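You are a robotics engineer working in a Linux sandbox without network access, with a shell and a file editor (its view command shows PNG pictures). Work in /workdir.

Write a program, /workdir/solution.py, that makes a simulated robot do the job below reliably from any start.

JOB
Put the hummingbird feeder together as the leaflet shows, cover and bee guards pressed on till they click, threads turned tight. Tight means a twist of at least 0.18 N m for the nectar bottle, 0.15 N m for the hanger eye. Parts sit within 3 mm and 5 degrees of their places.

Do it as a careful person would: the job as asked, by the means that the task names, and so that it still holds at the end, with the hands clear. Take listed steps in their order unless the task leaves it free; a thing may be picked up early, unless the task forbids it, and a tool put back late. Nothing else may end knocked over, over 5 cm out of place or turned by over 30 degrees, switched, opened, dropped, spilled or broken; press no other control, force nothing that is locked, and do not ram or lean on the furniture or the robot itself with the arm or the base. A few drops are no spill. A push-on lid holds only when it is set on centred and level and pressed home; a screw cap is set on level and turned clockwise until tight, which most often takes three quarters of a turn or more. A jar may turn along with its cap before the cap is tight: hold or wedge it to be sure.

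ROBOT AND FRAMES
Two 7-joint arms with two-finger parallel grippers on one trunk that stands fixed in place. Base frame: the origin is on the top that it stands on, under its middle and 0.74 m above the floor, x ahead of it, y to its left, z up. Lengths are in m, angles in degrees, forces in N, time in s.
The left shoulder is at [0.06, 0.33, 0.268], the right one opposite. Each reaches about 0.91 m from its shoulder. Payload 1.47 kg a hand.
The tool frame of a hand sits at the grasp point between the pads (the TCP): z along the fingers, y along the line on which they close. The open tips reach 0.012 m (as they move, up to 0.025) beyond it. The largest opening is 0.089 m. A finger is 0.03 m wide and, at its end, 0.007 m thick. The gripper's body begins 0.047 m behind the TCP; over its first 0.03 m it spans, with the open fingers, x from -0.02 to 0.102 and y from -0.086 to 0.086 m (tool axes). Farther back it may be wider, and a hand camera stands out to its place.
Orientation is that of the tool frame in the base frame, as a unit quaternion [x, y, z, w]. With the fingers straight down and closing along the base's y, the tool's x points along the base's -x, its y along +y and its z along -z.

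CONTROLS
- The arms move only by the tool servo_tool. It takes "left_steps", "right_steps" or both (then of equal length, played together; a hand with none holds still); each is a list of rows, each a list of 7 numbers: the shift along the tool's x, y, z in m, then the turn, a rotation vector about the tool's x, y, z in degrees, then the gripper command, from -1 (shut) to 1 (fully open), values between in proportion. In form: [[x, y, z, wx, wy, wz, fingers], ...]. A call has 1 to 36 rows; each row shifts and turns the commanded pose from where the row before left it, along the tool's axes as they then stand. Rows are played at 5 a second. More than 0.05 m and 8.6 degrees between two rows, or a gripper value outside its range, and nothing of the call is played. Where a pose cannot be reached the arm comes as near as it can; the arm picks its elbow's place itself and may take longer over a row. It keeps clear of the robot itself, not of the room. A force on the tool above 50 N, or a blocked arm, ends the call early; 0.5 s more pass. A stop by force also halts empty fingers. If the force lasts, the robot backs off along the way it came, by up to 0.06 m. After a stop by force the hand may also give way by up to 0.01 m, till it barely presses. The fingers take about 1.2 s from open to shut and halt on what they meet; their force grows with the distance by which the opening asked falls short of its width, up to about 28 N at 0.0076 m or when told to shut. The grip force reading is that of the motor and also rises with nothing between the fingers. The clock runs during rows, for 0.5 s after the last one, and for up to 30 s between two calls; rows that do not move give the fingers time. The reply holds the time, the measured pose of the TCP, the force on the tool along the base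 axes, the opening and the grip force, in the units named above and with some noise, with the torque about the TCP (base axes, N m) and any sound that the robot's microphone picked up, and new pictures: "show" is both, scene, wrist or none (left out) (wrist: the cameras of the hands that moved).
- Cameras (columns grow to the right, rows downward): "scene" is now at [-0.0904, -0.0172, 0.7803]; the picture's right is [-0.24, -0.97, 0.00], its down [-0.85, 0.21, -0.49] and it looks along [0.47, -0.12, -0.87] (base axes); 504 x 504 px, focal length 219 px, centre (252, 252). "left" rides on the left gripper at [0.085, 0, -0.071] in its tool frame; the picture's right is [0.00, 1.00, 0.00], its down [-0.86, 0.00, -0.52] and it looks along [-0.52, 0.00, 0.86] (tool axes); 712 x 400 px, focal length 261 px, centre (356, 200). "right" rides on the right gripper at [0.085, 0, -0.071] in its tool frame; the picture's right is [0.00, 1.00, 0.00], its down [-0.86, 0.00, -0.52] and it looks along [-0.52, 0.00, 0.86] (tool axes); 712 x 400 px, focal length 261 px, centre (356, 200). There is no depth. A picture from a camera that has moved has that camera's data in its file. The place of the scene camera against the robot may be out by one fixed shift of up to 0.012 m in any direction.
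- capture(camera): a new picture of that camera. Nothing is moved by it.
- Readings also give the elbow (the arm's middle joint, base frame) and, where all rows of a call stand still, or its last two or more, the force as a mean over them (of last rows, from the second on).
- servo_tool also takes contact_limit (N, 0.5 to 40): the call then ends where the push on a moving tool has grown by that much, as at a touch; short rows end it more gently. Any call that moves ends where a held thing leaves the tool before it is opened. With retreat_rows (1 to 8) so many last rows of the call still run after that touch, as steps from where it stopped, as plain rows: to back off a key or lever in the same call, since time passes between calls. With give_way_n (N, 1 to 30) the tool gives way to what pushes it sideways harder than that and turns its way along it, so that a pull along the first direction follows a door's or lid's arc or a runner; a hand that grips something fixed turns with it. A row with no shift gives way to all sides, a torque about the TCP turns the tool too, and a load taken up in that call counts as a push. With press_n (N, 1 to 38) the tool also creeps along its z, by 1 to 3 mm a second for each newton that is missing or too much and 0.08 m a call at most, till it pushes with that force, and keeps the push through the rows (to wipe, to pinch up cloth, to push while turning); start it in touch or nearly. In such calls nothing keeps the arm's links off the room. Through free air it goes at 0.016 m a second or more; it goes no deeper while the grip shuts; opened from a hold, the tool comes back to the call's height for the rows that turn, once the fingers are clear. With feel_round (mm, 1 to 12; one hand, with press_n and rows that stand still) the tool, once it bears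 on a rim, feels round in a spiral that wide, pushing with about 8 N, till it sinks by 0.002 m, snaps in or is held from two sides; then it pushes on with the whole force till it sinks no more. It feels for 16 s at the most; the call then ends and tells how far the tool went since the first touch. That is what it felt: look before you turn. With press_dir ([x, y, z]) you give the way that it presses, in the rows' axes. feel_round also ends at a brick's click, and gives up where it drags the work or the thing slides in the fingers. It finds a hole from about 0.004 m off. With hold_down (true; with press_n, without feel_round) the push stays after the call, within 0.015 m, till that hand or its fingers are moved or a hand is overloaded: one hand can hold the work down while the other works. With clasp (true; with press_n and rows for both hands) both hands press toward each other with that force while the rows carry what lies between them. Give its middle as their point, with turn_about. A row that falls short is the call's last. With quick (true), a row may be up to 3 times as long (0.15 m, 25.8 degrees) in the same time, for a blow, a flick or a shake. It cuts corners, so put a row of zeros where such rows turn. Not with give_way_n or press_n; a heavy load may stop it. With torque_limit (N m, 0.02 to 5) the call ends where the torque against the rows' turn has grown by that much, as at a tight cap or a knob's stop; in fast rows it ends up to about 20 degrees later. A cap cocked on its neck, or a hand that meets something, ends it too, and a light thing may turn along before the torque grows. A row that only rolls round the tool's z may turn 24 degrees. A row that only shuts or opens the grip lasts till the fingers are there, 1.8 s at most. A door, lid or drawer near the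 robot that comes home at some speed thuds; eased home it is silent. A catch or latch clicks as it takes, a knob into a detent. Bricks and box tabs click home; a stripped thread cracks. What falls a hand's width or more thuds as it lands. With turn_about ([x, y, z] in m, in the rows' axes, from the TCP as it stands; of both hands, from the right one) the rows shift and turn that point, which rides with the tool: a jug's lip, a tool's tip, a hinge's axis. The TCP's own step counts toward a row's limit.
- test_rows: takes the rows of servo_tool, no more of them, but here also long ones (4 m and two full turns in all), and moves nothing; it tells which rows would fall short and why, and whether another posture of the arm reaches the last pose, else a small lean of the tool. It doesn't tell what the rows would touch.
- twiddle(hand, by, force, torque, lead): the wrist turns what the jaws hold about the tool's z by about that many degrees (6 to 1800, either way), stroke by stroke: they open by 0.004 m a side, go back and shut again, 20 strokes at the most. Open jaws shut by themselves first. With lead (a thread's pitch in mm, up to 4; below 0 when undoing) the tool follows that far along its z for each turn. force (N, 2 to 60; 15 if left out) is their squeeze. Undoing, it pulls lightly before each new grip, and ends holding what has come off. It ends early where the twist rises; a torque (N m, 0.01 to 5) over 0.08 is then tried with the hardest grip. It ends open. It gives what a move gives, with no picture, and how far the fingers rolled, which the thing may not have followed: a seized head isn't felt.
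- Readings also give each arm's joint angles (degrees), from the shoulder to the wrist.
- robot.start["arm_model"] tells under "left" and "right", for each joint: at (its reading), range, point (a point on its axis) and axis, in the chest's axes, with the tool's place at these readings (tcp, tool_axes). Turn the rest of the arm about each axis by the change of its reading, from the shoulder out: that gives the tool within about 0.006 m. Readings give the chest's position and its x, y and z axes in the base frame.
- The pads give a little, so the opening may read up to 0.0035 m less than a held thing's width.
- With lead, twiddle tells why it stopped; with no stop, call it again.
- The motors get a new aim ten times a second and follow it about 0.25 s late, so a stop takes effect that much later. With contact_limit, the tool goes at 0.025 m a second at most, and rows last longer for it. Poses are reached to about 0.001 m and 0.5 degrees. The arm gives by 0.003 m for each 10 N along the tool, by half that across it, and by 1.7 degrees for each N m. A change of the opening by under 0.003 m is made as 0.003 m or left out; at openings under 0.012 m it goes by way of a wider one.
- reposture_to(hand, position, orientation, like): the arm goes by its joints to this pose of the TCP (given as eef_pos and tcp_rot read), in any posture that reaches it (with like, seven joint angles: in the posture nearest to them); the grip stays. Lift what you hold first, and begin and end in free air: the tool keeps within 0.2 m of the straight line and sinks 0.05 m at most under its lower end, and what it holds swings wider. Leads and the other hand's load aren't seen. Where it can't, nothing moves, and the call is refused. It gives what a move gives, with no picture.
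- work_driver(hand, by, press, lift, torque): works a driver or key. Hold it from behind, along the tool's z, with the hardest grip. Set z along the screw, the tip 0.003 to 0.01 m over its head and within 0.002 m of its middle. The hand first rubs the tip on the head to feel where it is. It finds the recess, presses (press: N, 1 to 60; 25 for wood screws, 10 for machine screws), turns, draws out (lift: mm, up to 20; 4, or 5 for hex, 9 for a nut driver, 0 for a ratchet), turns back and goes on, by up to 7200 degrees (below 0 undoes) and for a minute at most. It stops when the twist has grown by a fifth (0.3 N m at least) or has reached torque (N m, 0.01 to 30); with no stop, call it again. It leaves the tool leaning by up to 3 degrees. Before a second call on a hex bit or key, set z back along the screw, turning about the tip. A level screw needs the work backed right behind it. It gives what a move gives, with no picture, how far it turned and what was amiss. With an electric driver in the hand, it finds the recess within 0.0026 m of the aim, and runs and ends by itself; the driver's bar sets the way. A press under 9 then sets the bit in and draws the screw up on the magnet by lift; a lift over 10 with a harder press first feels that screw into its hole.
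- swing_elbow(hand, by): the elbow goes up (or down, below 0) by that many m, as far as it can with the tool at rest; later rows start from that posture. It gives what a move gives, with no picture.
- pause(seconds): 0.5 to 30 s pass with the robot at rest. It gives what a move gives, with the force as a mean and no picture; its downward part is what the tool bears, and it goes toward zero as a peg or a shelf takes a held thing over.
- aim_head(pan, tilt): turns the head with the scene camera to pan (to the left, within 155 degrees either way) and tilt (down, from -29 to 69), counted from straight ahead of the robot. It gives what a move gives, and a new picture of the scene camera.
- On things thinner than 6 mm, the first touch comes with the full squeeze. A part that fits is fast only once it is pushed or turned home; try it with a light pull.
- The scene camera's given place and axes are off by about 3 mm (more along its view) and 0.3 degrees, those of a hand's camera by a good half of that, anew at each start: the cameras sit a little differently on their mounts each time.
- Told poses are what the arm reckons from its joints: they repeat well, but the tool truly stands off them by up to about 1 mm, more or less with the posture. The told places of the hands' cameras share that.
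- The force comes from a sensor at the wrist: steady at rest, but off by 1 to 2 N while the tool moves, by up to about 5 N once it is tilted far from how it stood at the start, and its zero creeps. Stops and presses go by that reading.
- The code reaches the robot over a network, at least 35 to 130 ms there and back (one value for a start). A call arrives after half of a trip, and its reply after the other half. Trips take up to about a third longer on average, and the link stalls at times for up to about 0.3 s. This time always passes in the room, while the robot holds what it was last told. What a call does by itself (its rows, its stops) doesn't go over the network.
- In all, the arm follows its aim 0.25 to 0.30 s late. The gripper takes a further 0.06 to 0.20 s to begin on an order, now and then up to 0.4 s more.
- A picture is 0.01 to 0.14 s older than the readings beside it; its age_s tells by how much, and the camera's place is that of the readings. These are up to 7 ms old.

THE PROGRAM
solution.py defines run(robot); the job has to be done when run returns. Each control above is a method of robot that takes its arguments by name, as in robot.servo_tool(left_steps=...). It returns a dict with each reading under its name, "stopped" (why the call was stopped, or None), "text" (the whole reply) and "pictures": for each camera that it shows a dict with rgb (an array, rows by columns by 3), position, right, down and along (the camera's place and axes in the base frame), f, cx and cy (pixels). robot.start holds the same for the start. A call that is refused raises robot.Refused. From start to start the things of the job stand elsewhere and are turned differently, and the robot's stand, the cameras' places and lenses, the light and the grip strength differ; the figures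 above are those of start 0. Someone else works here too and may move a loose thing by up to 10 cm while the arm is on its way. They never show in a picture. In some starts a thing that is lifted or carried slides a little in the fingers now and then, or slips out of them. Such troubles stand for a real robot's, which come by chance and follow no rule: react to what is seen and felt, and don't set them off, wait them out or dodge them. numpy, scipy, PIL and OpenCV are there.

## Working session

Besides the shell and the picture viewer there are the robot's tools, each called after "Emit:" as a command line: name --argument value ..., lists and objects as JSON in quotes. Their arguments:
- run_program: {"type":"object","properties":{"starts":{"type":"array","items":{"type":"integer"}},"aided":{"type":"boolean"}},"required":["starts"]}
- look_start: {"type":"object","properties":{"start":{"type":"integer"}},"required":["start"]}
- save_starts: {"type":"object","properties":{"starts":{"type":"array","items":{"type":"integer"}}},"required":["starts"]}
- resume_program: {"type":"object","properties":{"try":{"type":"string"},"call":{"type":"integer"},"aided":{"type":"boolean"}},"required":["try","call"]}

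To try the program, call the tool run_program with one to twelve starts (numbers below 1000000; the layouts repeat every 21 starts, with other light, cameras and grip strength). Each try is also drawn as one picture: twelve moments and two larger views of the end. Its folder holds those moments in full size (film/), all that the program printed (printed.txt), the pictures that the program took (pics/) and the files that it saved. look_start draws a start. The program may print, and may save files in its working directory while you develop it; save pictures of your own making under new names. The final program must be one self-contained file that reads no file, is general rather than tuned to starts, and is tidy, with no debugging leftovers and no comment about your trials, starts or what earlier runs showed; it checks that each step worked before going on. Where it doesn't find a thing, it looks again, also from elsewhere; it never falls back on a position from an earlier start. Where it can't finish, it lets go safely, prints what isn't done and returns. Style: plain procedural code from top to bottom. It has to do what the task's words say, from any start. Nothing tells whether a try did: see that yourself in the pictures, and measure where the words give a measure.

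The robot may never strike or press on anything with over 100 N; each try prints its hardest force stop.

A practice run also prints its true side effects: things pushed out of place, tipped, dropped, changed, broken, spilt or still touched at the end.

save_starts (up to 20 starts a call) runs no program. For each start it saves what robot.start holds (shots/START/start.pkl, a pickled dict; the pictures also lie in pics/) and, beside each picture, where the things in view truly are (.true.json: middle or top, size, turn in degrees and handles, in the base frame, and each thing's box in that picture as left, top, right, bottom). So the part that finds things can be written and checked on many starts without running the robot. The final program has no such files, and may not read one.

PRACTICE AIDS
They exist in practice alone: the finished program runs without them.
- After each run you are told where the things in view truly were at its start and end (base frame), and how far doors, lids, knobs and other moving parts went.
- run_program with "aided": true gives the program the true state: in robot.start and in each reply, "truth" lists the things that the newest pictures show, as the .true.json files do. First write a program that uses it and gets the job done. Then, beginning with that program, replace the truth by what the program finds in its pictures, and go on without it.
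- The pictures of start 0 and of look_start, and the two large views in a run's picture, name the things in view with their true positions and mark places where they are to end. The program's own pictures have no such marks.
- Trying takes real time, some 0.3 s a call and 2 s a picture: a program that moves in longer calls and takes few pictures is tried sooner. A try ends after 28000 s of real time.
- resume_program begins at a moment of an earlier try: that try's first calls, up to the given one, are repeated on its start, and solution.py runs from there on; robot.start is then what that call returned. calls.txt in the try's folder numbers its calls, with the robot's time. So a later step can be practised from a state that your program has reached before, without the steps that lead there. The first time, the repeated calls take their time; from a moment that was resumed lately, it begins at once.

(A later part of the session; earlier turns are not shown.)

```bash
cd /workdir; cat src/70_work.py
```

```text
# ---------------------------------------------------------------- picking up and setting down

def replace(thing, T):
    """Puts a measured pose in the list of things."""
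    exact = SimpleNamespace(kind=thing.kind, pose=T, trust=EXACT, misses=thing.misses)
    forget(thing)
    enter(exact)
    return exact


def examine(view, thing):
    """A thing as a close picture shows it, at its place or near there."""
    kind, middle = thing.kind, middle_of(thing.kind, thing.pose)
    near = sorted((flat_distance(middle_of(kind, new.pose), middle), k) for k, new in enumerate(view.sightings)
                  if new.kind == kind)
    starts = [thing.pose] + [view.sightings[k].pose for apart, k in near[:1] if apart < 0.13]
    fits = [measure(view, kind, T, 0.006) for T in starts]
    S.log('examine', kind, [(T[:2, 3] / MM, fit, shows(view, kind, T)) for T, fit in fits])  # dev
    T, fit = max(fits, key=lambda found: found[1] * (shows(view, kind, found[0]) > 0.3))
    if fit > 0.25 and shows(view, kind, T) > 0.3:
        return replace(thing, T)
    thing.misses += 1
    if thing.misses > 1 or not near or near[0][0] > 0.03:
        forget(thing)
    raise Setback(f'the {kind} is not where it was')


def look_closer(thing):
    """Measures a thing that has only been seen from afar; gives whether that was done."""
    if thing.trust < EXACT:
        target, plans = middle_of(thing.kind, thing.pose), []
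        for hand, yaw, lean, distance in product(HANDS, np.arange(0, 360, 30), (0, 30, 60), (0.22, 0.34)):
            stop = look_pose(tool_axes(yaw * DEG, lean * DEG), target, distance, 0.15)
            plans.append(plan_visit(hand, [stop], hand_shape(WIDE_OPEN)))
            if plans[-1]:
                plans[-1].cost += lean / 30 + 5 * distance
        for plan in sorted(filter(None, plans), key=preference)[:1]:
            set_fingers(plan.hand, WIDE_OPEN)
            travel(plan.hand, plan.postures)
            return examine(look(plan.hand), thing) is not None
        forget(thing)
        return True
    return False


def pick_up(thing, plan):
    hand, kind, grip = plan.hand, thing.kind, plan.stops[2]
    set_fingers(hand, WIDE_OPEN)
    travel(hand, plan.postures)
    for looks_left in (3, 2, 1, 0):
        before, thing = thing, examine(look(hand), thing)
        if thing.pose[:3, 2] @ before.pose[:3, 2] < 0.5:
            raise Setback(f'the {kind} lies otherwise than it seemed')
        expected = shifted(grip, middle_of(kind, thing.pose) - middle_of(kind, before.pose))
        grips = sorted((option.tool for option in grip_options(kind, thing.pose, [plan.lean])),
                       key=lambda T: np.abs((T - expected) * [1, 1, 1, 5]).sum())
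        here = next(filter(None, (plan_pick(hand, thing, T, joints(hand)) for T in grips[:3])), None)
        if here is None:
            raise Setback(f'the {kind} needs another grip')
        if not make_room(hand, here.postures):
            raise Blocked(f'no room for the {hand} arm')
        _, looking, over, grip, lifted = here.stops
        if is_at(hand, looking, 0.012, 20 * DEG) or not looks_left:
            break
        go(hand, looking)
    load = load_for(hand, thing, grip)
    thing.misses += 1
    go(hand, over, width=load.opened, rest=1)
    blocked = move(hand, grip, step=0.004, contact_limit=5)
    if blocked and tool(hand)[2, 3] > grip[2, 3] + 0.002:
        thing.trust = 0
        raise Setback(f'the fingers came down on something at the {kind}')
    set_fingers(hand, 0)
    S.check('gripped', thing)  # dev
    if abs(opening(hand) - load.width) > min(0.0035, 0.5 * load.width):
        missed, thing.trust = opening(hand), 0
        set_fingers(hand, load.opened)
        raise Setback(f'the grip on the {kind} is {missed / MM:.0f} mm wide')
    S.held = load_for(hand, thing, tool(hand))
    S.held.width = opening(hand)
    forget(thing)
    drop_surplus()
    go(hand, shifted(S.aim[hand], 0.012 * UP), step=0.006)
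    go(hand, lifted, step=0.025)
    if kind in ('ring', 'basin'):
        examine_load(look(hand))


def examine_load(view):
    """Notes how the held part sits in the fingers; one that has slid has to be gripped anew."""
    load = S.held
    S.check('load', load)  # dev
    if load.kind in ('ring', 'basin'):
        found, fit = measure_hanging(view, load)
        if fit > 0.3:
            load.pose = found if found[:3, 2] @ load.gripped[:3, 2] < np.cos(4.5 * DEG) else load.gripped
    elif load.kind in SLIDE_MARKS and has_slid(view, load):
        raise Setback(f'the {load.kind} slid in the fingers')
    if load.kind == 'cover':
        profile = port_profile(view, view.tool @ load.pose)
        load.pose = turned_to_peak(load.pose, profile, 1) if profile.max() > 1.5 else load.pose


def release():
    load, S.held = S.held, None
    set_fingers(load.hand, load.opened)


def lower_and_release(end):
    """Lowers the held part until the table takes it, at about this pose of the tool, and lifts the hand away."""
    hand = S.held.hand
    if not move(hand, shifted(end, 0.004 * UP), step=0.002, contact_limit=3):
        move(hand, shifted(end, -0.012 * UP), step=0.001, contact_limit=3)
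    release()
    move(hand, shifted(S.aim[hand], 0.12 * UP), step=0.025)


def set_down(takers, erect):
    """Sets the held part on a free place of the table."""
    load, hand = S.held, S.held.hand
    for _ in range(3):
        plan = plan_setting_down(load, takers, [], erect) or plan_setting_down(load, [], [], erect)
        if plan is None:
            break
        travel(hand, plan.postures)
        look(hand)
        if room_round(middle_of(load.kind, plan.place)[None], [])[0] > footprint(load.kind, erect):
            go(hand, shifted(plan.stops[1], 0.025 * UP), step=0.01, contact_limit=8)
            lower_and_release(plan.stops[1])
            enter(SimpleNamespace(kind=load.kind, pose=plan.place, trust=2000, misses=0))
            S.feeder_yaw = yaw_of(plan.place[:3, 0]) if load.kind == 'basin' else S.feeder_yaw
            return
    raise Setback(f'no place to set the {load.kind} down')


def topple(flower):
    """Brushes a flower off its edge with the shut fingers; gives whether there was a way to."""
    middle, plans = middle_of('flower', flower.pose), []
    for hand, yaw in product(HANDS, S.random.uniform(0, 2 * np.pi, 8)):
        axes = tool_axes(yaw)
        start, end = (pose(middle + (0.007 + tip_reach(0)) * UP + way * axes[:, 1], axes) for way in (-0.04, 0.025))
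        stops = [shifted(start, 0.07 * UP), start, end, shifted(end, 0.07 * UP), look_pose(axes, middle, 0.2)]
        plans.append(plan_visit(hand, stops, hand_shape(0), [flower]))
    for plan in sorted(filter(None, plans), key=preference)[:1]:
        forget(flower)
        travel(plan.hand, plan.postures)
        set_fingers(plan.hand, 0)
        for stop in plan.stops[1:]:
            go(plan.hand, stop, step=0.005, contact_limit=6)
        set_fingers(plan.hand, WIDE_OPEN)
        look(plan.hand)
    return any(plans)


def shift(thing, takers, limit=np.inf):
    """Stands a thing up or brings it to where one of the takers can grip it from above; gives whether it could."""
    if thing.kind == 'flower' and not stance(thing.pose):
        return topple(thing)
    plan = plan_moving(thing, takers, limit)
    if plan:
        pick_up(thing, plan)
        S.shifts += 1
        set_down(takers, plan.erect)
    return plan is not None


def clear_round(thing):
    """Takes away one of the loose parts that crowd a thing; if that has been done before, chance has a share."""
    def apart(other):
        return flat_distance(middle_of(other.kind, other.pose), middle_of(thing.kind, thing.pose)) - RADIUS[other.kind]

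    def rank(other):
        return apart(other) - HEIGHT[other.kind] * (stance(other.pose) > 0) + 0.1 * S.shifts * S.random.random()

    near = [other for other in S.things if other is not thing and apart(other) < 0.2]
    for other in sorted([other for other in near if not (other.kind == 'basin' and S.mounted)], key=rank)[:4]:
        if shift(other, HANDS) or look_closer(other):
            return
    raise Setback(f'the {thing.kind} is out of reach')


def uncover():
    """Stands the bottle up if it lies on the table, where it may hide or hem in a small part."""
    for bottle in known('bottle')[:1]:
        if not stance(bottle.pose):
            shift(bottle, HANDS)


def fetch(kind, ports):
    """Gets a part into a hand that can mount it, gripped from above; one in a tight place is first brought out."""
    def mountable(plan):
        return any(any(mounting_plans(plan.load, feeder, port, [thing])) for port in ports)

    for _ in range(7):
        feeder, thing = find('basin'), find(kind)
        takers = serving_costs(kind, feeder, ports, [thing])
        if not takers:
            clear_round(feeder)
            continue
        plans = sorted(pick_plans(thing, takers, [0]), key=preference) if stance(thing.pose) > 0 else []
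        direct = next(filter(mountable, plans[:10]), None)
        effort = burden(direct) - takers[direct.hand] if direct else np.inf
        if effort > 2 and shift(thing, takers, effort - 0.6):
            continue
        if direct:
            pick_up(thing, direct)
            return
        thing.misses += 1
        if find(kind) is thing and not look_closer(thing):
            clear_round(thing)
    raise Setback(f'the {kind} cannot be gripped from above')


# ---------------------------------------------------------------- mounting

FEEL_OFFSETS = np.vstack([np.zeros(3), circle(1, 0, 6)[[0, 3, 1, 4, 2, 5]], circle(1.9, 0, 10)])
FEEL_STEP = {'ring': 2.5, 'cover': 2, 'flower': 1.1, 'guard': 1.1, 'bottle': 1.3, 'moat': 1.1, 'eye': 1.5}
LAST_WAY = {'ring': 0.008, 'cover': 0.006, 'flower': 0, 'guard': 0.003, 'bottle': 0.009, 'moat': 0, 'eye': 0.004}
CLICK_FORCE = {'cover': (28, 29, 37), 'guard': (20, 28)}


def turned_to_match(view, T):
    """Of the five ways in which the feeder may be turned, the one in which the picture shows the parts on its ports."""
    turns = [T @ upright([0, 0, 0], k * FIFTH) for k in range(5)]
    scores = [sum(shows(view, kind, turned @ place) for kind, place in S.mounted if kind in ('flower', 'guard'))
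              for turned in turns]
    return turns[np.argmax(np.array(scores) + [0.45, 0, 0, 0, 0])]


def examine_feeder(view, kind, port=None):
    """The feeder as a close picture shows it, or None."""
    feeder = find('basin')
    for T in [feeder.pose] + [new.pose for new in view.sightings if new.kind == 'basin']:
        T = measure_feeder(view, upright(T[:3, 3], S.feeder_yaw), kind, port)
        if T is not None:
            T = turned_to_match(view, T) if kind in ('flower', 'guard') else T
            S.feeder_yaw = yaw_of(T[:3, 0])
            for other in known('basin'):
                forget(other)
            S.check('feeder', T)  # dev
            return replace(feeder, T)
    feeder.misses, feeder.trust = feeder.misses + 1, 0
    return None


def free_ports(kind):
    if kind not in ('flower', 'guard'):
        return [0]
    taken = [round(yaw_of(T[:3, 3]) / FIFTH) % 5 for name, T in S.mounted if name == kind]
    return [port for port in range(5) if port not in taken]


def bring_to_feeder():
    """Carries the held part to the feeder and measures its place there; gives the feeder and the part's seat."""
    load, hand = S.held, S.held.hand
    for _ in range(4):
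        before = find('basin')
        before.pose = upright(before.pose[:3, 3], S.feeder_yaw)
        plans = [plan for port in free_ports(load.kind) for plan in mounting_plans(load, before, port)]
        if not plans:
            raise Setback(f'the {load.kind} cannot be mounted with this grip')
        plan = min(plans, key=preference)
        travel(hand, plan.postures)
        view = look(hand)
        examine_load(view)
        feeder = examine_feeder(view, load.kind, plan.port)
        if feeder is None:
            look('scene', yaw_of(before.pose[:3, 3]) / DEG * 0.8)
            continue
        if not S.mounted and S.setbacks < 3 and not workable(feeder):
            raise Setback('the basin stands in an awkward place')
        change = feeder.pose @ np.linalg.inv(before.pose)
        if flat_distance(feeder.pose[:3, 3], before.pose[:3, 3]) < 0.012 and abs(yaw_of(change[:3, 0])) < 8 * DEG:
            return feeder, change @ plan.seat
    raise Setback('the feeder cannot be made out')


def underside(hand):
    """The height of the held part's underside."""
    return (tool(hand) @ S.held.pose)[2, 3]


def insert(hand, kind, seat):
    """Lowers the held part over or into its mate, feeling round for the way in where it is stopped."""
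    end, entry = seat @ np.linalg.inv(S.held.pose), ENTRY[kind] - SEAT[kind]
    over = shifted(end, (entry + 0.025) * UP)
    go(hand, raised(S.aim[hand], over[2, 3]))
    go(hand, raised(over, S.aim[hand][2, 3] - 0.03), step=0.025)
    for offset in FEEL_OFFSETS * FEEL_STEP[kind] * MM:
        T = shifted(end, end[:3, :3] @ offset * [1, 1, 0])
        move(hand, shifted(T, (entry + 0.0025) * UP), step=0.004, rest=1, contact_limit=4)
        S.check('hover', seat)  # dev
        if move(hand, shifted(T, (entry - 0.006) * UP), step=0.0006, contact_limit=2.5):
            S.log('touch at', underside(hand) / MM)  # dev
            press(hand, 5, 5)
            S.log('pressed to', underside(hand) / MM)  # dev
        if underside(hand) < ENTRY[kind] - 0.0045:
            return
        press(hand, 1, 2)
        move(hand, shifted(S.aim[hand], 0.004 * UP), step=0.004)
    raise Setback(f'the {kind} does not go on')


def lower_home(hand, kind):
    """Lets a part that has gone in slide down as far as it goes lightly; gives whether that is where it should."""
    left = underside(hand) - SEAT[kind]
    if not move(hand, shifted(S.aim[hand], -(left + 0.002) * UP), step=0.001, contact_limit=3) or left > 0.002:
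        press(hand, 4, 4)
    if underside(hand) > SEAT[kind] + LAST_WAY[kind] + 0.003:
        press(hand, 12, 5)
    S.log('home at', underside(hand) / MM)  # dev
    return -0.008 < underside(hand) - SEAT[kind] < LAST_WAY[kind] + 0.003


def click_home(hand, kind, clicks):
    for force in CLICK_FORCE[kind]:
        if S.clicks == clicks:
            press(hand, force, 7)
            S.log('click?', force, S.clicks - clicks, underside(hand) / MM, S.reading[hand + '_wrist_force'])  # dev
    return S.clicks > clicks


def wrench(hand):
    return np.r_[S.reading[hand + '_wrist_force'], S.reading[hand + '_ft_torque']]


def roll(hand, angle, **options):
    return move(hand, S.aim[hand] @ upright([0, 0, 0], angle * DEG), **options)


def bear_down(hand, force, idle, turn=0):
    """Presses down, turning by some degrees, and yields to the side: a push askew would lever the cover off."""
    aside = 0.25 * MM * (wrench(hand) - idle)[:3] * [1, 1, 0]
    move(hand, shifted(S.aim[hand], aside) @ upright([0, 0, 0], turn * DEG), rest=3, press_n=force)
    S.log('bear', force, wrench(hand) - idle, underside(hand) / MM)  # dev
    return (wrench(hand) - idle)[5]


def tighten(hand, kind, idle):
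    """Turns on by small steps under a firm push; gives whether the twist has come well above the one asked for."""
    reached = 0
    for force in (4, 8, 12, 15):
        bear_down(hand, force, idle)
    for force in (17,) * 7 + (20, 22, 24, 24, 24):
        reached = max(reached, bear_down(hand, force, idle, 3))
        if reached > 1.5 * TIGHT[kind]:
            break
    return reached > 1.15 * TIGHT[kind]


def screw_tight(hand, kind, idle):
    """Turns the held part down its thread in half turns, pressing so that the feeder does not turn along."""
    load, start, travel_left = S.held, tool(hand), underside(hand) - SEAT[kind]
    for stroke in range(14):
        stopped = any(roll(hand, 90, turn=12 * DEG, press_n=7, torque_limit=0.08) for _ in range(2))
        S.log('stroke', stopped, underside(hand) / MM, wrench(hand) - idle)  # dev
        cocked = stopped and stroke == 0
        if stopped and not cocked and tighten(hand, kind, idle):
            return True
        press(hand, 1, 2)
        place = np.r_[tool(hand)[:2, 3], start[2, 3] - min((stroke + 1) * PITCH[kind] / 2, travel_left)]
        if not cocked:
            release()
        turned = wrapped(yaw_of(start[:3, :3].T @ S.aim[hand][:3, 0]) / DEG - 90, 360) + 90
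        for _ in range(2):
            roll(hand, -turned / 2, turn=22 * DEG)
        if cocked:
            raise Setback(f'the {kind} is cocked on its thread')
        S.aim[hand] = tool(hand)
        move(hand, pose(place, start[:3, :3]))
        set_fingers(hand, 0)
        S.held = load
        check_hold(hand)
    return False


def put_on():
    """Mounts the held part, lets go of it and checks in a picture that it is in its place."""
    hand, kind = S.held.hand, S.held.kind
    feeder, seat = bring_to_feeder()
    clicks, idle = S.clicks, wrench(hand)
    insert(hand, kind, seat)
    home = lower_home(hand, kind) or S.clicks > clicks
    if home and kind in CLICK_FORCE:
        home = click_home(hand, kind, clicks)
    if home and kind in TIGHT and not screw_tight(hand, kind, idle):
        S.faults.append(f'tightening the {kind}')
    press(hand, 1, 4)
    if not home:
        if kind in TIGHT:
            roll(hand, -40)
        move(hand, shifted(S.aim[hand], 0.05 * UP), step=0.005)
        raise Setback(f'the {kind} did not go home')
    release()
    move(hand, shifted(S.aim[hand], 0.06 * UP), step=0.02)
    S.mounted.append((kind, np.linalg.inv(feeder.pose) @ seat))
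    S.check('mounted', kind)  # dev
    if kind == 'ring':
        S.feeder_yaw = yaw_of(seat[:3, 0])
    shown = shows(look(hand), kind, seat)
    S.log('shows', kind, shown)  # dev
    if shown < (0.2 if kind == 'ring' else 0.5):
        S.mounted.pop()
        raise Setback(f'the {kind} is not in its place')


# ---------------------------------------------------------------- the job

ORDER = ['ring', 'cover'] + ['flower'] * 5 + ['guard'] * 5 + ['bottle', 'moat', 'eye']


def recover():
    """After a setback: lifts the hands clear, puts down what is held and looks at what is under the hand."""
    for hand in HANDS:
        rise_clear(hand)
        ease_off(hand)
    if S.held is not None:
        set_down([S.held.hand], S.held.pose[2, 2] < -0.2)
    else:
        set_fingers(S.last_hand, WIDE_OPEN)
        look(S.last_hand)


def persist(step, tries):
    """Does a step, beginning it again after each setback; gives whether it was done."""
    S.setbacks, S.shifts, S.dead_ends = 0, 0, []
    while S.setbacks < tries:
        try:
            if S.setbacks:
                recover()
            step()
            return True
        except (Setback, S.robot.Refused, ValueError, LookupError, ArithmeticError, cv2.error) as trouble:
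            print(f'Setback: {trouble}.')
            isinstance(trouble, Setback) or S.log('EXCEPTION', traceback.format_exc())  # dev
            S.setbacks += 1
            if isinstance(trouble, Blocked):
                S.dead_ends.append(S.goal)
    return False


def place_basin():
    """Brings the basin to where every step can be done on it, unless it stands there already."""
    basin = find('basin')
    if not workable(basin):
        shift(basin, HANDS)


def mount(kind):
    S.site = find('basin').pose[:3, 3]
    if not S.mounted:
        place_basin()
    if S.setbacks > 2 and kind in ('flower', 'guard', 'eye'):
        uncover()
    fetch(kind, free_ports(kind))
    put_on()


def let_go():
    """Leaves both hands empty and well clear of the work."""
    if S.held is not None:
        persist(recover, 3)
    if S.held is not None:
        hand = S.held.hand
        lowest = carried(tool(hand) @ S.held.pose, np.vstack(SOLIDS[S.held.kind]))[:, 2].min()
        persist(lambda: lower_and_release(shifted(tool(hand), -lowest * UP)), 1)
    for hand in HANDS:
        rise_clear(hand, 0.05)


def run(robot):
    vars(S).update(
        robot=robot, reading=robot.start, random=np.random.default_rng(0), clicks=0, shifts=0, setbacks=0,
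        things=[], mounted=[], faults=[], dead_ends=[], falls={}, held=None, site=np.zeros(3), feeder_yaw=0.0,
        last_hand='right', goal=('right', np.zeros(7)), fingers=dict.fromkeys(HANDS, 1.0),
        upright={hand: upright_postures(hand) for hand in HANDS}, leaflet=None,
        table=np.array([[1, 0, 0.3], [0, 1, 0.25], [-1, 0, 0.15], [0, -1, 0.25]]),
        table_colour=dict.fromkeys(CAMERAS, np.full(3, 120.)),
        mount=dict.fromkeys(HANDS, CAMERA_MOUNT), mountings={hand: [] for hand in HANDS})
    S.aim = {hand: tool(hand) for hand in HANDS}
    if persist(survey, 1):
        for kind in ORDER:
            if not persist(lambda: mount(kind), 15):
                break
        let_go()
    left_over = S.faults + ORDER[len(S.mounted):]
    print('Not done: ' + ', '.join(left_over) if left_over else 'The feeder is assembled.')
```

```bash
cd /workdir; cat src/40_find.py src/45_measure.py
```

```text
# ---------------------------------------------------------------- noticing the parts on the table

EXACT = 9999
OVERHANG = {'green': 0.02, 'yellow': 0.015, 'white': 0.03}


def loose_count(kind):
    """How many parts of this kind should be lying about."""
    used = sum(k == kind for k, _ in S.mounted) + (S.held is not None and S.held.kind == kind)
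    return (5 if kind in ('flower', 'guard') else 1) - used


def solids_of(kind, colour=None):
    """A part's solids, all of them or those of one colour; the basin's include what has been put on it."""
    pieces = [(kind, np.eye(4))] + (S.mounted if kind == 'basin' else [])
    return [carried(T, s) for k, T in pieces if colour in (None, COLOUR[k])
            for s in SOLIDS[k] + ROUND_STUD * (k == 'bottle' and colour is None)]


def coloured_area(view, kind, T, shape=None, corner=(0, 0)):
    area = silhouette(view, solids_of(kind, COLOUR[kind]), T, shape, corner)
    return area & ~silhouette(view, RING_HOLE, T, shape, corner) if kind == 'ring' else area


def grown(mask, pixels):
    return cv2.dilate(mask.astype(np.uint8), np.ones((2 * int(pixels) + 1,) * 2)) > 0


def cut_out(mask, corner, shape):
    """A window of a mask that may reach over its border."""
    shift = np.array([[1., 0, -corner[0]], [0, 1, -corner[1]]])
    return cv2.warpAffine(mask.astype(np.uint8), shift, shape[::-1], flags=cv2.INTER_NEAREST) > 0


def mean_pixel(mask):
    return np.argwhere(mask).mean(axis=0)[::-1]


def slide_onto(view, kind, T, blob, seen, corner, rounds):
    """Slides a part over the table onto a blob; gives their overlap, the share of the part in sight, and its pose."""
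    height, aim = middle_of(kind, T)[2], mean_pixel(blob) + corner
    for left in range(rounds, -1, -1):
        area = coloured_area(view, kind, T, blob.shape, corner)
        shown = area & seen
        if not blob.sum() / 4 < shown.sum() < 8 * blob.sum():
            return 0, 0, T
        if left:
            T = shifted(T, on_level(view, aim, height) - on_level(view, mean_pixel(shown) + corner, height))
    return (shown & blob).sum() / (shown | blob).sum(), shown.sum() / area.sum(), T


def has_socket(view, T):
    """Whether a red disc is dark or grey in the middle, as the cover is and the basin is not."""
    middle = sample(view.rgb[..., 0], project(view, carried(T, level_grid(0.028 * UP, 0.011, 0.002))))
    round_it = sample(view.rgb[..., 0], project(view, carried(T, circle(0.045, 0.015)[None])))
    return np.percentile(middle, 20) < 0.7 * np.median(round_it)


def has_hole(view, T):
    """Whether a white patch stands out from the table and is dark in the middle, as a flower is."""
    def blue(points):
        return sample(view.rgb[..., 2], project(view, carried(T, points)))

    pixel = np.linalg.norm(T[:3, 3] - view.pose[:3, 3]) / view.f
    petals, round_it = (np.median(blue(circle(r, z)[None])) for r, z in ((0.01, 0.008), (0.018 + 1.5 * pixel, 0.004)))
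    return blue(level_grid(0.008 * UP, 0.003, 0.001)).min() < 0.75 * petals and petals > 1.12 * round_it


def centred_on_ring(view, T):
    """The feeder's pose near T at which its ring lies best on the green in a picture, and the share of it that does."""
    offsets, green = level_grid(np.zeros(3), 0.075, 0.003).reshape(-1, 1, 3), colour_mask(view, 'green')
    on, off = (sample(green, project(view, T[:3, 3] + offsets + circle(r, 0.013, 48)), 0) for r in (0.0875, 0.1))
    shares = (on * (1 - off)).mean(axis=1)
    return shifted(T, offsets[shares.argmax(), 0]), shares.max()


def explain(view, kinds, blob, seen, corner):
    """The part that looks most like a blob, or None."""
    fits, pixel = [], mean_pixel(blob) + corner
    for kind in kinds:
        T = upright(on_level(view, pixel, HEIGHT[kind] / 2) * [1, 1, 0])
        fit = slide_onto(view, kind, T, blob, seen, corner, 4)
        if kind in ('basin', 'cover') and 'cover' in kinds and has_socket(view, fit[2]) != (kind == 'cover'):
            continue
        if kind == 'basin' and S.mounted:
            T, share = centred_on_ring(view, fit[2])
            fit = fit[0], fit[1] * (share > 0.35), T
        if kind != 'flower' or has_hole(view, fit[2]):
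            fits.append((fit, kind))
        if kind in ('bottle', 'eye'):
            middle, direction = on_level(view, pixel, LYING_HEIGHT[kind]), 0
            for turns in (np.arange(0, 360, 30), np.array([-10, 0, 10, 170, 180, 190]), np.arange(-6, 7, 3)):
                tries = [slide_onto(view, kind, lying(kind, middle, direction + turn * DEG), blob, seen, corner, 2)
                         for turn in turns]
                fit = max(tries, key=lambda tried: tried[0])
                middle, direction = middle_of(kind, fit[2]), yaw_of(fit[2][:3, 2])
            fits.append((fit, kind))
    if fits:
        (overlap, share, T), kind = max(fits, key=lambda fit: fit[0][0])
        distance = np.linalg.norm(T[:3, 3] - view.pose[:3, 3])
        steep = view.pose[2, 3] > (0.42 if kind == 'flower' else 0.25) * distance
        alike = overlap > 0.3 and share > 0.35 if kind == 'ring' else overlap > 0.45 and share > 0.5
        if alike and steep and inside_table(middle_of(kind, T)) > -0.015:
            sharpness = view.f / distance
            return SimpleNamespace(kind=kind, pose=T, trust=overlap ** 2 * share ** 3 * sharpness, misses=0)


def flower_on_edge(view, pixel, area):
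    """A white speck near where a flower has fallen is taken for that flower on its edge."""
    spot = on_level(view, pixel, 0.02)
    distance = np.linalg.norm(spot - view.pose[:3, 3])
    sized = 60 < area * (distance / view.f / MM) ** 2 < 600
    if sized and flat_distance(spot, S.falls['flower']) < 0.15 and in_plain_sight(view, spot):
        return SimpleNamespace(kind='flower', pose=lying('flower', spot, 0), trust=1 / distance, misses=0)


def parts_in(view, kinds, mask, seen):
    """The parts of these kinds that the blobs of a mask can be taken for."""
    kinds = [kind for kind in kinds if loose_count(kind) > 0]
    size = 2 * int(0.7 + (0.016 if 'ring' in kinds else 0.003) * view.f / (view.pose[2, 3] + 0.1)) + 1
    joined = cv2.morphologyEx(mask.astype(np.uint8), cv2.MORPH_CLOSE, np.ones((size, size)))
    count, labels, boxes, middles = cv2.connectedComponentsWithStats(joined)
    found = []
    for label in range(1, count * bool(kinds)):
        x, y, width, height, area = boxes[label]
        distance = np.linalg.norm(on_level(view, middles[label], 0) - view.pose[:3, 3])
        if area < max(3, (0.5 * min(RADIUS[kind] for kind in kinds) * view.f / distance) ** 2):
            continue
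        margin = max(width, height) + 3
        corner, shape = np.array([x, y]) - margin, (height + 2 * margin, width + 2 * margin)
        blob, in_sight = cut_out(labels == label, corner, shape), cut_out(seen, corner, shape)
        if 'ring' not in kinds:
            blob = ndimage.binary_fill_holes(blob)
        if (blob & in_sight).any():
            found.append(explain(view, kinds, blob & in_sight, in_sight, corner))
            if not found[-1] and 'flower' in kinds and 'flower' in S.falls:
                found.append(flower_on_edge(view, middles[label], area))
    return [thing for thing in found if thing]


def in_plain_sight(view, points):
    """Which points of the table a camera looks down on steeply enough, and from near enough."""
    to = points - view.pose[:3, 3]
    distance = np.linalg.norm(to, axis=-1)
    inside = (np.abs(project(view, points) / view.centre - 1) < 0.93).all(axis=-1)
    return inside & (-to[..., 2] > 0.55 * distance) & (distance < view.f / 215)


def notice(view):
    """Brings the list of things up to date with a picture, and notes in it what it shows."""
    seen, view.sightings = ~view.hidden, []
    if S.held is not None:
        seen &= ~grown(silhouette(view, solids_of(S.held.kind), tool(S.held.hand) @ S.held.pose), view.f / 40)
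    view.clear = seen.copy()
    view.cells = in_plain_sight(view, S.cells) & (sample(seen, project(view, S.cells)[None], 0)[0] > 0.9)
    S.seen |= view.cells
    for kinds in (('basin', 'cover', 'bottle'), ('ring',), ('moat',), ('guard', 'eye'), ('flower',)):
        colour = COLOUR[kinds[0]]
        mask = colour_mask(view, colour) & seen
        mask &= grown(view.tabletop, 0.2 * view.f) if colour == 'red' else view.inside > -OVERHANG[colour]
        for thing in [thing for thing in S.things if thing.kind in kinds]:
            area = coloured_area(view, thing.kind, thing.pose)
            whole = np.abs(project(view, thing.pose[:3, 3]) / view.centre - 1).max() < 0.9 and seen[area].all()
            if whole and area.sum() > 25 and not (mask & area).sum() > 0.04 * area.sum():
                forget(thing)
        for new in parts_in(view, kinds, mask, seen):
            view.sightings.append(new)
            enter(new)
        for thing in S.things:
            if thing.kind in kinds and thing.kind != 'ring':
                seen &= ~grown(silhouette(view, solids_of(thing.kind), thing.pose), 1 + view.f / 150)
    drop_surplus()


def known(kind):
    """The things of a kind, the likeliest first."""
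    things = [thing for thing in S.things if thing.kind == kind]
    return sorted(things, key=lambda thing: -thing.trust / (1 + 9 * thing.misses))


def drop_surplus():
    """Forgets poor sightings of a kind of part when all of that kind have been seen much better."""
    for kind in COLOUR:
        count, things = loose_count(kind), known(kind)
        for thing in things[count:]:
            if thing.trust < min([1200 if count else np.inf] + [other.trust for other in things[:count]]) / 4:
                forget(thing)


def forget(thing):
    S.things = [other for other in S.things if other is not thing]


def enter(new):
    """Adds a sighting to the list, unless the thing has been seen better and has not moved since."""
    def apart(old):
        return flat_distance(middle_of(old.kind, old.pose), middle_of(new.kind, new.pose))

    def overlaps(old):
        small, large = sorted([RADIUS[old.kind], RADIUS[new.kind]])
        return COLOUR[old.kind] == COLOUR[new.kind] and apart(old) < max(0.025, large + small / 2)

    same = [old for old in S.things if overlaps(old)]
    if all(new.trust > old.trust or (new.kind == old.kind and apart(old) > 0.01 + 3 / new.trust) for old in same):
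        new.misses = max([old.misses for old in same], default=0)
        S.things = [old for old in S.things if not overlaps(old)] + [new]


# ---------------------------------------------------------------- measuring in close pictures

FINGER_EDGES = [((11, 45, 11.47), (-11, 45, 11.47), 12), ((-15.56, 45, 8), (-15.65, 45, -21), 14),
                ((15.77, 47.5, 10.87), (15.77, 51, 10.87), 5), ((15.77, 51.59, -3), (15.77, 51.54, 9), 8)]
PORT_TOP = 33 * MM

# An edge of a held part that the hand's camera sees well: its upper side (-1) or both its sides (0).
SLIDE_MARKS = {'cover': (SOLIDS['cover'][0], 0), 'guard': (SOLIDS['guard'][0], 0), 'bottle': (solid((26, 119)), -1),
               'moat': (solid((27, 2.3), (27, 14)), 0), 'eye': (solid((11, 2.5)), -1)}


def nudged(T, change, pivot=None):
    """A pose shifted and turned in its own axes, about its origin or about a point given in its frame."""
    R = Rotation.from_rotvec(change[3:6]).as_matrix()
    return T @ pose(change[:3] + (0 if pivot is None else pivot - R @ pivot), R)


def falling_edges(image, pixels, normals, reach):
    """For each pixel, where the image falls most steeply along its normal, and by how much it falls there."""
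    along = np.arange(-reach - 1.5, reach + 1.6, 0.25)
    spots = pixels[:, None] + along[:, None] * normals[:, None]
    sideways = (normals[:, ::-1] * [1, -1])[:, None]
    profile = sum(sample(image, spots + k * sideways) for k in (-0.8, 0, 0.8)) / 3
    slope = -ndimage.gaussian_filter1d(profile, 2.5, axis=1, order=1, mode='nearest')
    row, at = np.arange(len(pixels)), slope[:, 6:-6].argmax(axis=1) + 6
    before, peak, after = slope[row, at - 1], slope[row, at], slope[row, at + 1]
    offset = along[at] + np.clip(0.125 * (before - after) / np.minimum(before - 2 * peak + after, -1e-9), -0.25, 0.25)
    fall = (profile[row, at - 6] - profile[row, at + 6]) * (peak >= np.maximum(before, after))
    return pixels + offset[:, None] * normals, fall


def calibrate(hand, view):
    """Finds how the hand's camera sits on its mount from the edges of the wide open fingers."""
    points, tangents = [], []
    for side in (1, -1):
        for a, b, n in FINGER_EDGES:
            a, b = (np.array([a, b]) * [1, side, 1] * MM)[::side]
            points.append(np.linspace(a, b, n))
            tangents.append(np.tile(b - a, (n, 1)))
    points, tangents = np.vstack(points), np.vstack(tangents)

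    def pixels(x, where=points):
        return project(SimpleNamespace(pose=nudged(CAMERA_MOUNT, x), f=view.f, centre=view.centre), where)

    x, spread = np.zeros(7), np.array([0.0017] * 3 + [0.002] * 3 + [0.3])
    for reach in (10, 5, 3):
        run = pixels(x, points + 0.01 * tangents) - pixels(x)
        normals = run[:, ::-1] * [1, -1] / np.linalg.norm(run, axis=1)[:, None]
        found, fall = falling_edges(view.rgb.mean(axis=2), pixels(x), normals, reach)
        clear = fall > 0.1
        fit = least_squares(lambda y: np.r_[(((found - pixels(y)) * normals).sum(axis=1) + y[6]) * clear,
                                            0.15 * y / spread],
                            x, loss='cauchy', f_scale=0.3 if reach < 6 else 1.5, x_scale=spread)
        x = fit.x
    S.mountings[hand].append(np.r_[(clear & (np.abs(fit.fun[:-7]) < 0.4)).mean(), x])
    best = np.array(sorted(S.mountings[hand], key=lambda found: -found[0])[:7])
    S.mount[hand] = nudged(CAMERA_MOUNT, np.median(best[best[:, 0] > best[0, 0] - 0.1, 1:], axis=0))


def outline_points(view, solids, T):
    """Points on the outline of some solids, in their frame, and the outward normals in the picture."""
    points, normals = [], []
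    for k, corners in enumerate(solids):
        pixels = project(view, carried(T, corners))
        hull = cv2.convexHull(pixels.astype(np.float32), returnPoints=False)[:, 0]
        a, b = hull, np.roll(hull, -1)
        run = pixels[b] - pixels[a]
        length = np.linalg.norm(run, axis=1)
        total = np.r_[0, np.cumsum(length)]
        marks = np.arange(0, total[-1], max(1.5, total[-1] / 160))
        side = np.searchsorted(total, marks, 'right') - 1
        share = ((marks - total[side]) / length[side])[:, None]
        here = corners[a[side]] * (1 - share) + corners[b[side]] * share
        covered = grown(silhouette(view, solids[:k] + solids[k + 1:], T), 1)
        free = sample(covered, project(view, carried(T, here))[None], 1)[0] == 0
        points.append(here[free])
        normals.append(((run / length[:, None])[side, ::-1] * [1, -1])[free])
    return np.vstack(points), np.vstack(normals)


def fit_outline(view, solids, image, T, spread, pivot=None):
    """Fits a pose to the edges of a part's colour; gives it with the share of the outline that was found.

    The spread tells how far the pose may be out along and about each of its own axes."""
    spread, change, share = np.maximum(spread, 1e-7), np.zeros(6), 0
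    pixel = np.linalg.norm(carried(T, solids[0].mean(axis=0)) - view.pose[:3, 3]) / view.f
    first = np.clip(max(spread[:3].max(), 0.04 * spread[3:].max()) / pixel, 3, 14)
    for reach in (first, max(first / 2, 3), 2.5, 1.75):
        points, normals = outline_points(view, solids, nudged(T, change, pivot))
        if len(points) < 12:
            return T, 0
        found, fall = falling_edges(image if reach < 3 else np.minimum(image, 0.3),
                                    project(view, carried(nudged(T, change, pivot), points)), normals, reach)
        beyond = sample(image, (found + 2.5 * normals)[None])[0]
        clear = (fall > 0.05) & (beyond < 0.04 + 0.6 * fall)

        def misfit(x):
            gaps = ((found - project(view, carried(nudged(T, x, pivot), points))) * normals).sum(axis=1)
            return np.r_[(gaps - x[6]) * clear, 0.5 * x[:6] / spread, 3 * x[6]]

        fit = least_squares(misfit, np.r_[change, 0], loss='cauchy', f_scale=reach / 4, x_scale=np.r_[spread, 1])
        change, share = fit.x[:6], (clear & (np.abs(fit.fun[:-7]) < 1)).mean()
    return nudged(T, change, pivot), share


def find_dot(view, image, T, radius, reach):
    """The dark dot on a bright ground nearest the origin of T in its xy plane: its offset there, and its contrast."""
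    step = radius / 8
    grid = level_grid(np.zeros(3), reach + 2.2 * radius, step)
    patch = sample(image, project(view, carried(T, grid)))
    smooth = cv2.GaussianBlur(patch, (0, 0), 2.5)
    ground = np.min([np.roll(smooth, shift, (0, 1)) for shift in np.round(circle(13.5, 0, 12)[:, :2]).astype(int)], 0)
    depth = np.where(flat_distance(grid, 0) <= reach, ground - smooth, -9)
    at = np.unravel_index(depth.argmax(), depth.shape)
    if depth[at] <= 0:
        return np.zeros(3), 0
    offset, dark = grid[at], np.clip((ground[at] - patch) / depth[at] - 0.25, 0, 0.4)
    for _ in range(3):
        weights = dark * (flat_distance(grid, offset) < 1.5 * radius) + 1e-9
        offset = (grid * weights[..., None]).sum(axis=(0, 1)) / weights.sum()
    return offset, depth[at] / max(ground[at], 0.1)


def round_profile(view, image, T, radii, z):
    """An image along circles about a part's axis, by degrees, with the five fifths of the turn laid on each other."""
    pixels = project(view, carried(T, np.array([circle(radius, z, 360) for radius in radii])))
    values = sample(image, pixels).mean(axis=0)
    values -= ndimage.median_filter(values, 73, mode='wrap')
    return np.sort(values.reshape(5, 72), axis=0)[1:4].mean(axis=0)


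def port_profile(view, T):
    """How much the picture shows dark dots at the tops of a cover's ports, by degrees over a fifth of the turn."""
    spots, contrasts = np.vstack([circle(0.7 * MM, 0, 3), circle(3.2 * MM, 0, 8)])[:, None], []
    for radius in PORT_CIRCLE + np.array([-0.7, 0, 0.7]) * MM:
        red = sample(view.rgb[..., 0], project(view, carried(T, circle(radius, PORT_TOP, 360) + spots)))
        contrasts.append(1 - red[:3].mean(axis=0) / (red[3:].min(axis=0) + 0.01))
    return np.max(contrasts, axis=0).clip(0).reshape(5, 72).sum(axis=0)


def turned_to_peak(T, profile, width):
    peak = ndimage.gaussian_filter1d(profile, width, mode='wrap').argmax()
    return T @ upright([0, 0, 0], wrapped(peak * DEG, FIFTH))


def redness(view):
    return 1 - view.rgb[..., 1] / np.maximum(view.rgb[..., 0], 0.05)


def shows(view, kind, T):
    """The share of a part's outline, at this pose, that the picture fills with the part's colour."""
    area = silhouette(view, SOLIDS[kind], T)
    if kind == 'ring':
        area &= ~silhouette(view, RING_HOLE, T)
    least = {'red': 0.1, 'green': 0.04, 'yellow': 0.12, 'white': 0.6}[COLOUR[kind]]
    return (strength(view, COLOUR[kind])[area] > least).sum() / max(area.sum(), 1)


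def fit_resting(view, image, kind, T, reach):
    """Fits the outline of a part that rests on the table."""
    spread = [reach, reach, 0, 0, 0, 0] if stance(T) else [reach, 0, reach, 0, 0.2, 0]
    solids = SOLIDS[kind][:1] if kind == 'eye' and stance(T) else SOLIDS[kind]
    return fit_outline(view, solids, image, T, spread, HEIGHT[kind] / 2 * UP)


def measure_guard(view, image, T, reach):
    """A guard is on its head if it shows its bore, upright if it shows its dot, and else lies along its flutes."""
    def red(P, points):
        return sample(view.rgb[..., 0], project(view, carried(P, points)))

    def merit(P, share):
        facing = circle(1, 0, 36) @ P[:3, :3].T @ rays(view, project(view, P[:3, 3])) < -0.4
        wall = red(P, np.array([circle(0.0078, z, 36)[facing] for z in np.linspace(0.0015, 0.0095, 7)]))
        return share - 10 * np.median(wall.std(axis=0)) / (wall.mean() + 0.01)

    place, top = upright(middle_of('guard', T) * [1, 1, 0]), pose(HEIGHT['guard'] * UP)
    T, share = fit_resting(view, image, 'guard', place @ top @ np.diag([1., -1, -1, 1]), reach)
    if np.percentile(red(T, circle(0.003)[None]), 70) < 0.78 * np.percentile(red(T, circle(0.0063)[None]), 25):
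        return T, share
    T, share = fit_resting(view, image, 'guard', place, reach)
    offset, contrast = find_dot(view, image, T @ top, 1.3 * MM, 2.5 * MM)
    if contrast > 0.1 or share < 0.25:
        return T @ pose(offset), share
    fits = [fit_resting(view, image, 'guard', lying('guard', T[:3, 3], k * 20 * DEG), reach / 2) for k in range(18)]
    P, share = max(fits, key=lambda fit: merit(*fit))
    return P, share * (merit(P, share) > 0.6)


def measure(view, kind, T, reach):
    """The exact pose of a part that is within reach of the pose T in a close picture, and how well it fits.

    The x axis of a ring runs along a spoke, of a cover through a port, of a flower along a petal, and of an
    eye across its loop."""
    image = strength(view, COLOUR[kind])
    if kind == 'flower':
        offset, contrast = find_dot(view, image, T @ pose(8 * MM * UP), 5.1 * MM, reach)
        rim = sample(image, project(view, carried(T, offset + [circle(r, 8 * MM, 360) for r in (0.014, 0.015)])))
        return T @ upright(offset, np.angle(rim.sum(axis=0) @ np.exp(5j * DEG * np.arange(360))) / 5), contrast
    if kind == 'guard':
        return measure_guard(view, image, T, reach)
    T, share = fit_resting(view, image, kind, T, reach)
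    if kind == 'ring':
        T = turned_to_peak(T, round_profile(view, image, T, (0.072, 0.075, 0.078), 5 * MM), 1.5)
    if kind == 'cover':
        T = turned_to_peak(T, port_profile(view, T), 1)
    if kind == 'eye' and stance(T):
        loop = np.array([[np.cos(a), 0, np.sin(a)] for a in np.linspace(0, np.pi, 19)]) * 0.0123 + 0.0395 * UP
        turns = [T @ upright([0, 0, 0], turn * DEG) for turn in range(-90, 90, 5)]
        brass = np.minimum(image, 0.3)
        T = max(turns, key=lambda P: sample(brass, project(view, carried(P, loop[None]))).sum())
    return T, share


def measure_hanging(view, load):
    """How a ring or basin that is held by its rim hangs in the tool's frame, and how well that fits the picture."""
    solids, pads = [carried(load.gripped, s) for s in SOLIDS[load.kind]], (tip_reach(load.width) - 0.005) * UP
    image, spread = strength(view, COLOUR[load.kind]), [0.002, 0.001, 0.0004, 0.1, 0.08, 0.02]
    fits = [fit_outline(view, solids, image, nudged(view.tool, np.r_[0, 0, 0, sag * DEG, 0, 0], pads), spread, pads)
            for sag in (0, -6, 6, -12, 12, -18, 18)]
    T, share = max(fits, key=lambda fit: fit[1])
    return np.linalg.inv(view.tool) @ T @ load.gripped, share


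def has_slid(view, load):
    """Whether the picture is clear that a part which is held from above has slid along the fingers."""
    mark, facing = SLIDE_MARKS[load.kind]
    points, normals = outline_points(view, [mark], view.tool @ load.pose)
    used = (normals[:, 1] * facing if facing else np.abs(normals[:, 1])) > 0.5
    slides = np.arange(-12, 12.1, 0.5) * MM
    pixels = project(view, carried(view.tool, carried(load.pose, points[used]) + slides[:, None, None] * UP))
    image = strength(view, COLOUR[load.kind])
    fall = sample(image, pixels - 1.2 * normals[used]) - sample(image, pixels + 1.2 * normals[used])
    merit = np.sqrt(np.maximum(fall, 0)).mean(axis=1)
    S.log('slide', load.kind, slides[merit.argmax()] / MM, merit.max(), merit[np.abs(slides) < 2.6 * MM].max())  # dev
    return merit[np.abs(slides) < 2.6 * MM].max() < 0.8 * merit.max()


def port_pose(feeder, port, z):
    return feeder @ upright(PORT_CIRCLE * heading(port * FIFTH) + z * UP, port * FIFTH)


def port_dots(view, T):
    """Where the picture shows the dark dots on the ports or on their guards, by port, if the feeder is about at T."""
    dots = {}
    for port in range(5):
        round_it = project(view, carried(port_pose(T, port, 0.0575), circle(0.004)[None]))
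        guarded = np.median(sample(strength(view, 'yellow'), round_it)) > 0.2
        top = port_pose(T, port, 0.0598 if guarded else 0.0555)
        offset, contrast = find_dot(view, view.rgb[..., 0], top, (1.3 if guarded else 1.8) * MM, 3.5 * MM)
        if contrast > 0.15 and sample(view.clear, round_it, 0).mean() > 0.7:
            dots[port] = carried(top, offset)
    return dots


def read_ports(view, T, focus):
    """The feeder's pose from the dots on its ports and guards, or None if they are unclear."""
    flowers = sum(kind == 'flower' for kind, _ in S.mounted)
    profile = -round_profile(view, redness(view), T, (0.045, 0.046, 0.047), 0.0555 if flowers < 2 else 0.05)
    turns = [T @ upright([0, 0, 0], turn * DEG) for turn in range(-36, 36, 6)]
    for start in [T, turned_to_peak(T, profile, 1 if flowers < 2 else 5)] + turns:
        dots = port_dots(view, start)
        weights = np.array([[2 if port == focus else 1] for port in dots])

        def moved(x):
            return start @ upright([x[0], x[1], 0], x[2])

        def misfit(x):
            gaps = [(port_pose(moved(x), port, 0)[:2, 3] - dot[:2]) / MM for port, dot in dots.items()]
            return np.r_[(np.array(gaps) * weights).ravel(), x[:2] / MM / 8]

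        if len(dots) > 1:
            fit = least_squares(misfit, np.zeros(3), loss='soft_l1', f_scale=0.5, x_scale=[MM, MM, DEG])
            gaps = np.linalg.norm(fit.fun[:-2].reshape(-1, 2) / weights, axis=1)
            S.log('dots fit', fit.x / [MM, MM, DEG], gaps)  # dev
            if (gaps < 0.8).sum() >= min(3, len(dots)) and np.linalg.norm(fit.x[:2]) < 2.5 * MM:
                return moved(fit.x)
    return None


def measure_feeder(view, T, kind, port):
    """The feeder's exact pose, taken from the features that matter for mounting this kind of part, or None."""
    mounted = [name for name, _ in S.mounted]
    if 'bottle' in mounted:
        stud = solid((4, 177 if 'moat' in mounted else 173), (4, 188.5), (3.5, 189))
        image = view.rgb @ np.float32([1, 0, -1] if 'moat' in mounted else [0, 1, -1])
        T, share = fit_outline(view, [stud], image, T, [0.006, 0.006, 0, 0, 0, 0])
        S.log('stud share', share)  # dev
        return T if share > 0.4 else None
    solids = ([solid((65, 22.5), (65, 35.5), (63, 37.5))] if 'cover' in mounted else
              [solid((60.5, 20), (60, 32.5), (58.5, 34))] if 'ring' in mounted else SOLIDS['basin'])
    T, share = fit_outline(view, solids, strength(view, 'red'), T, [0.006, 0.006, 0, 0, 0, 0])
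    S.log('feeder outline', T[:2, 3] / MM, share)  # dev
    if share < 0.25:
        return None
    if kind == 'cover' and 'cover' not in mounted:
        return turned_to_peak(T, round_profile(view, strength(view, 'green'), T, (0.072, 0.075, 0.078), 0.013), 1.5)
    return read_ports(view, T, port) if 'cover' in mounted and kind != 'bottle' else T
```

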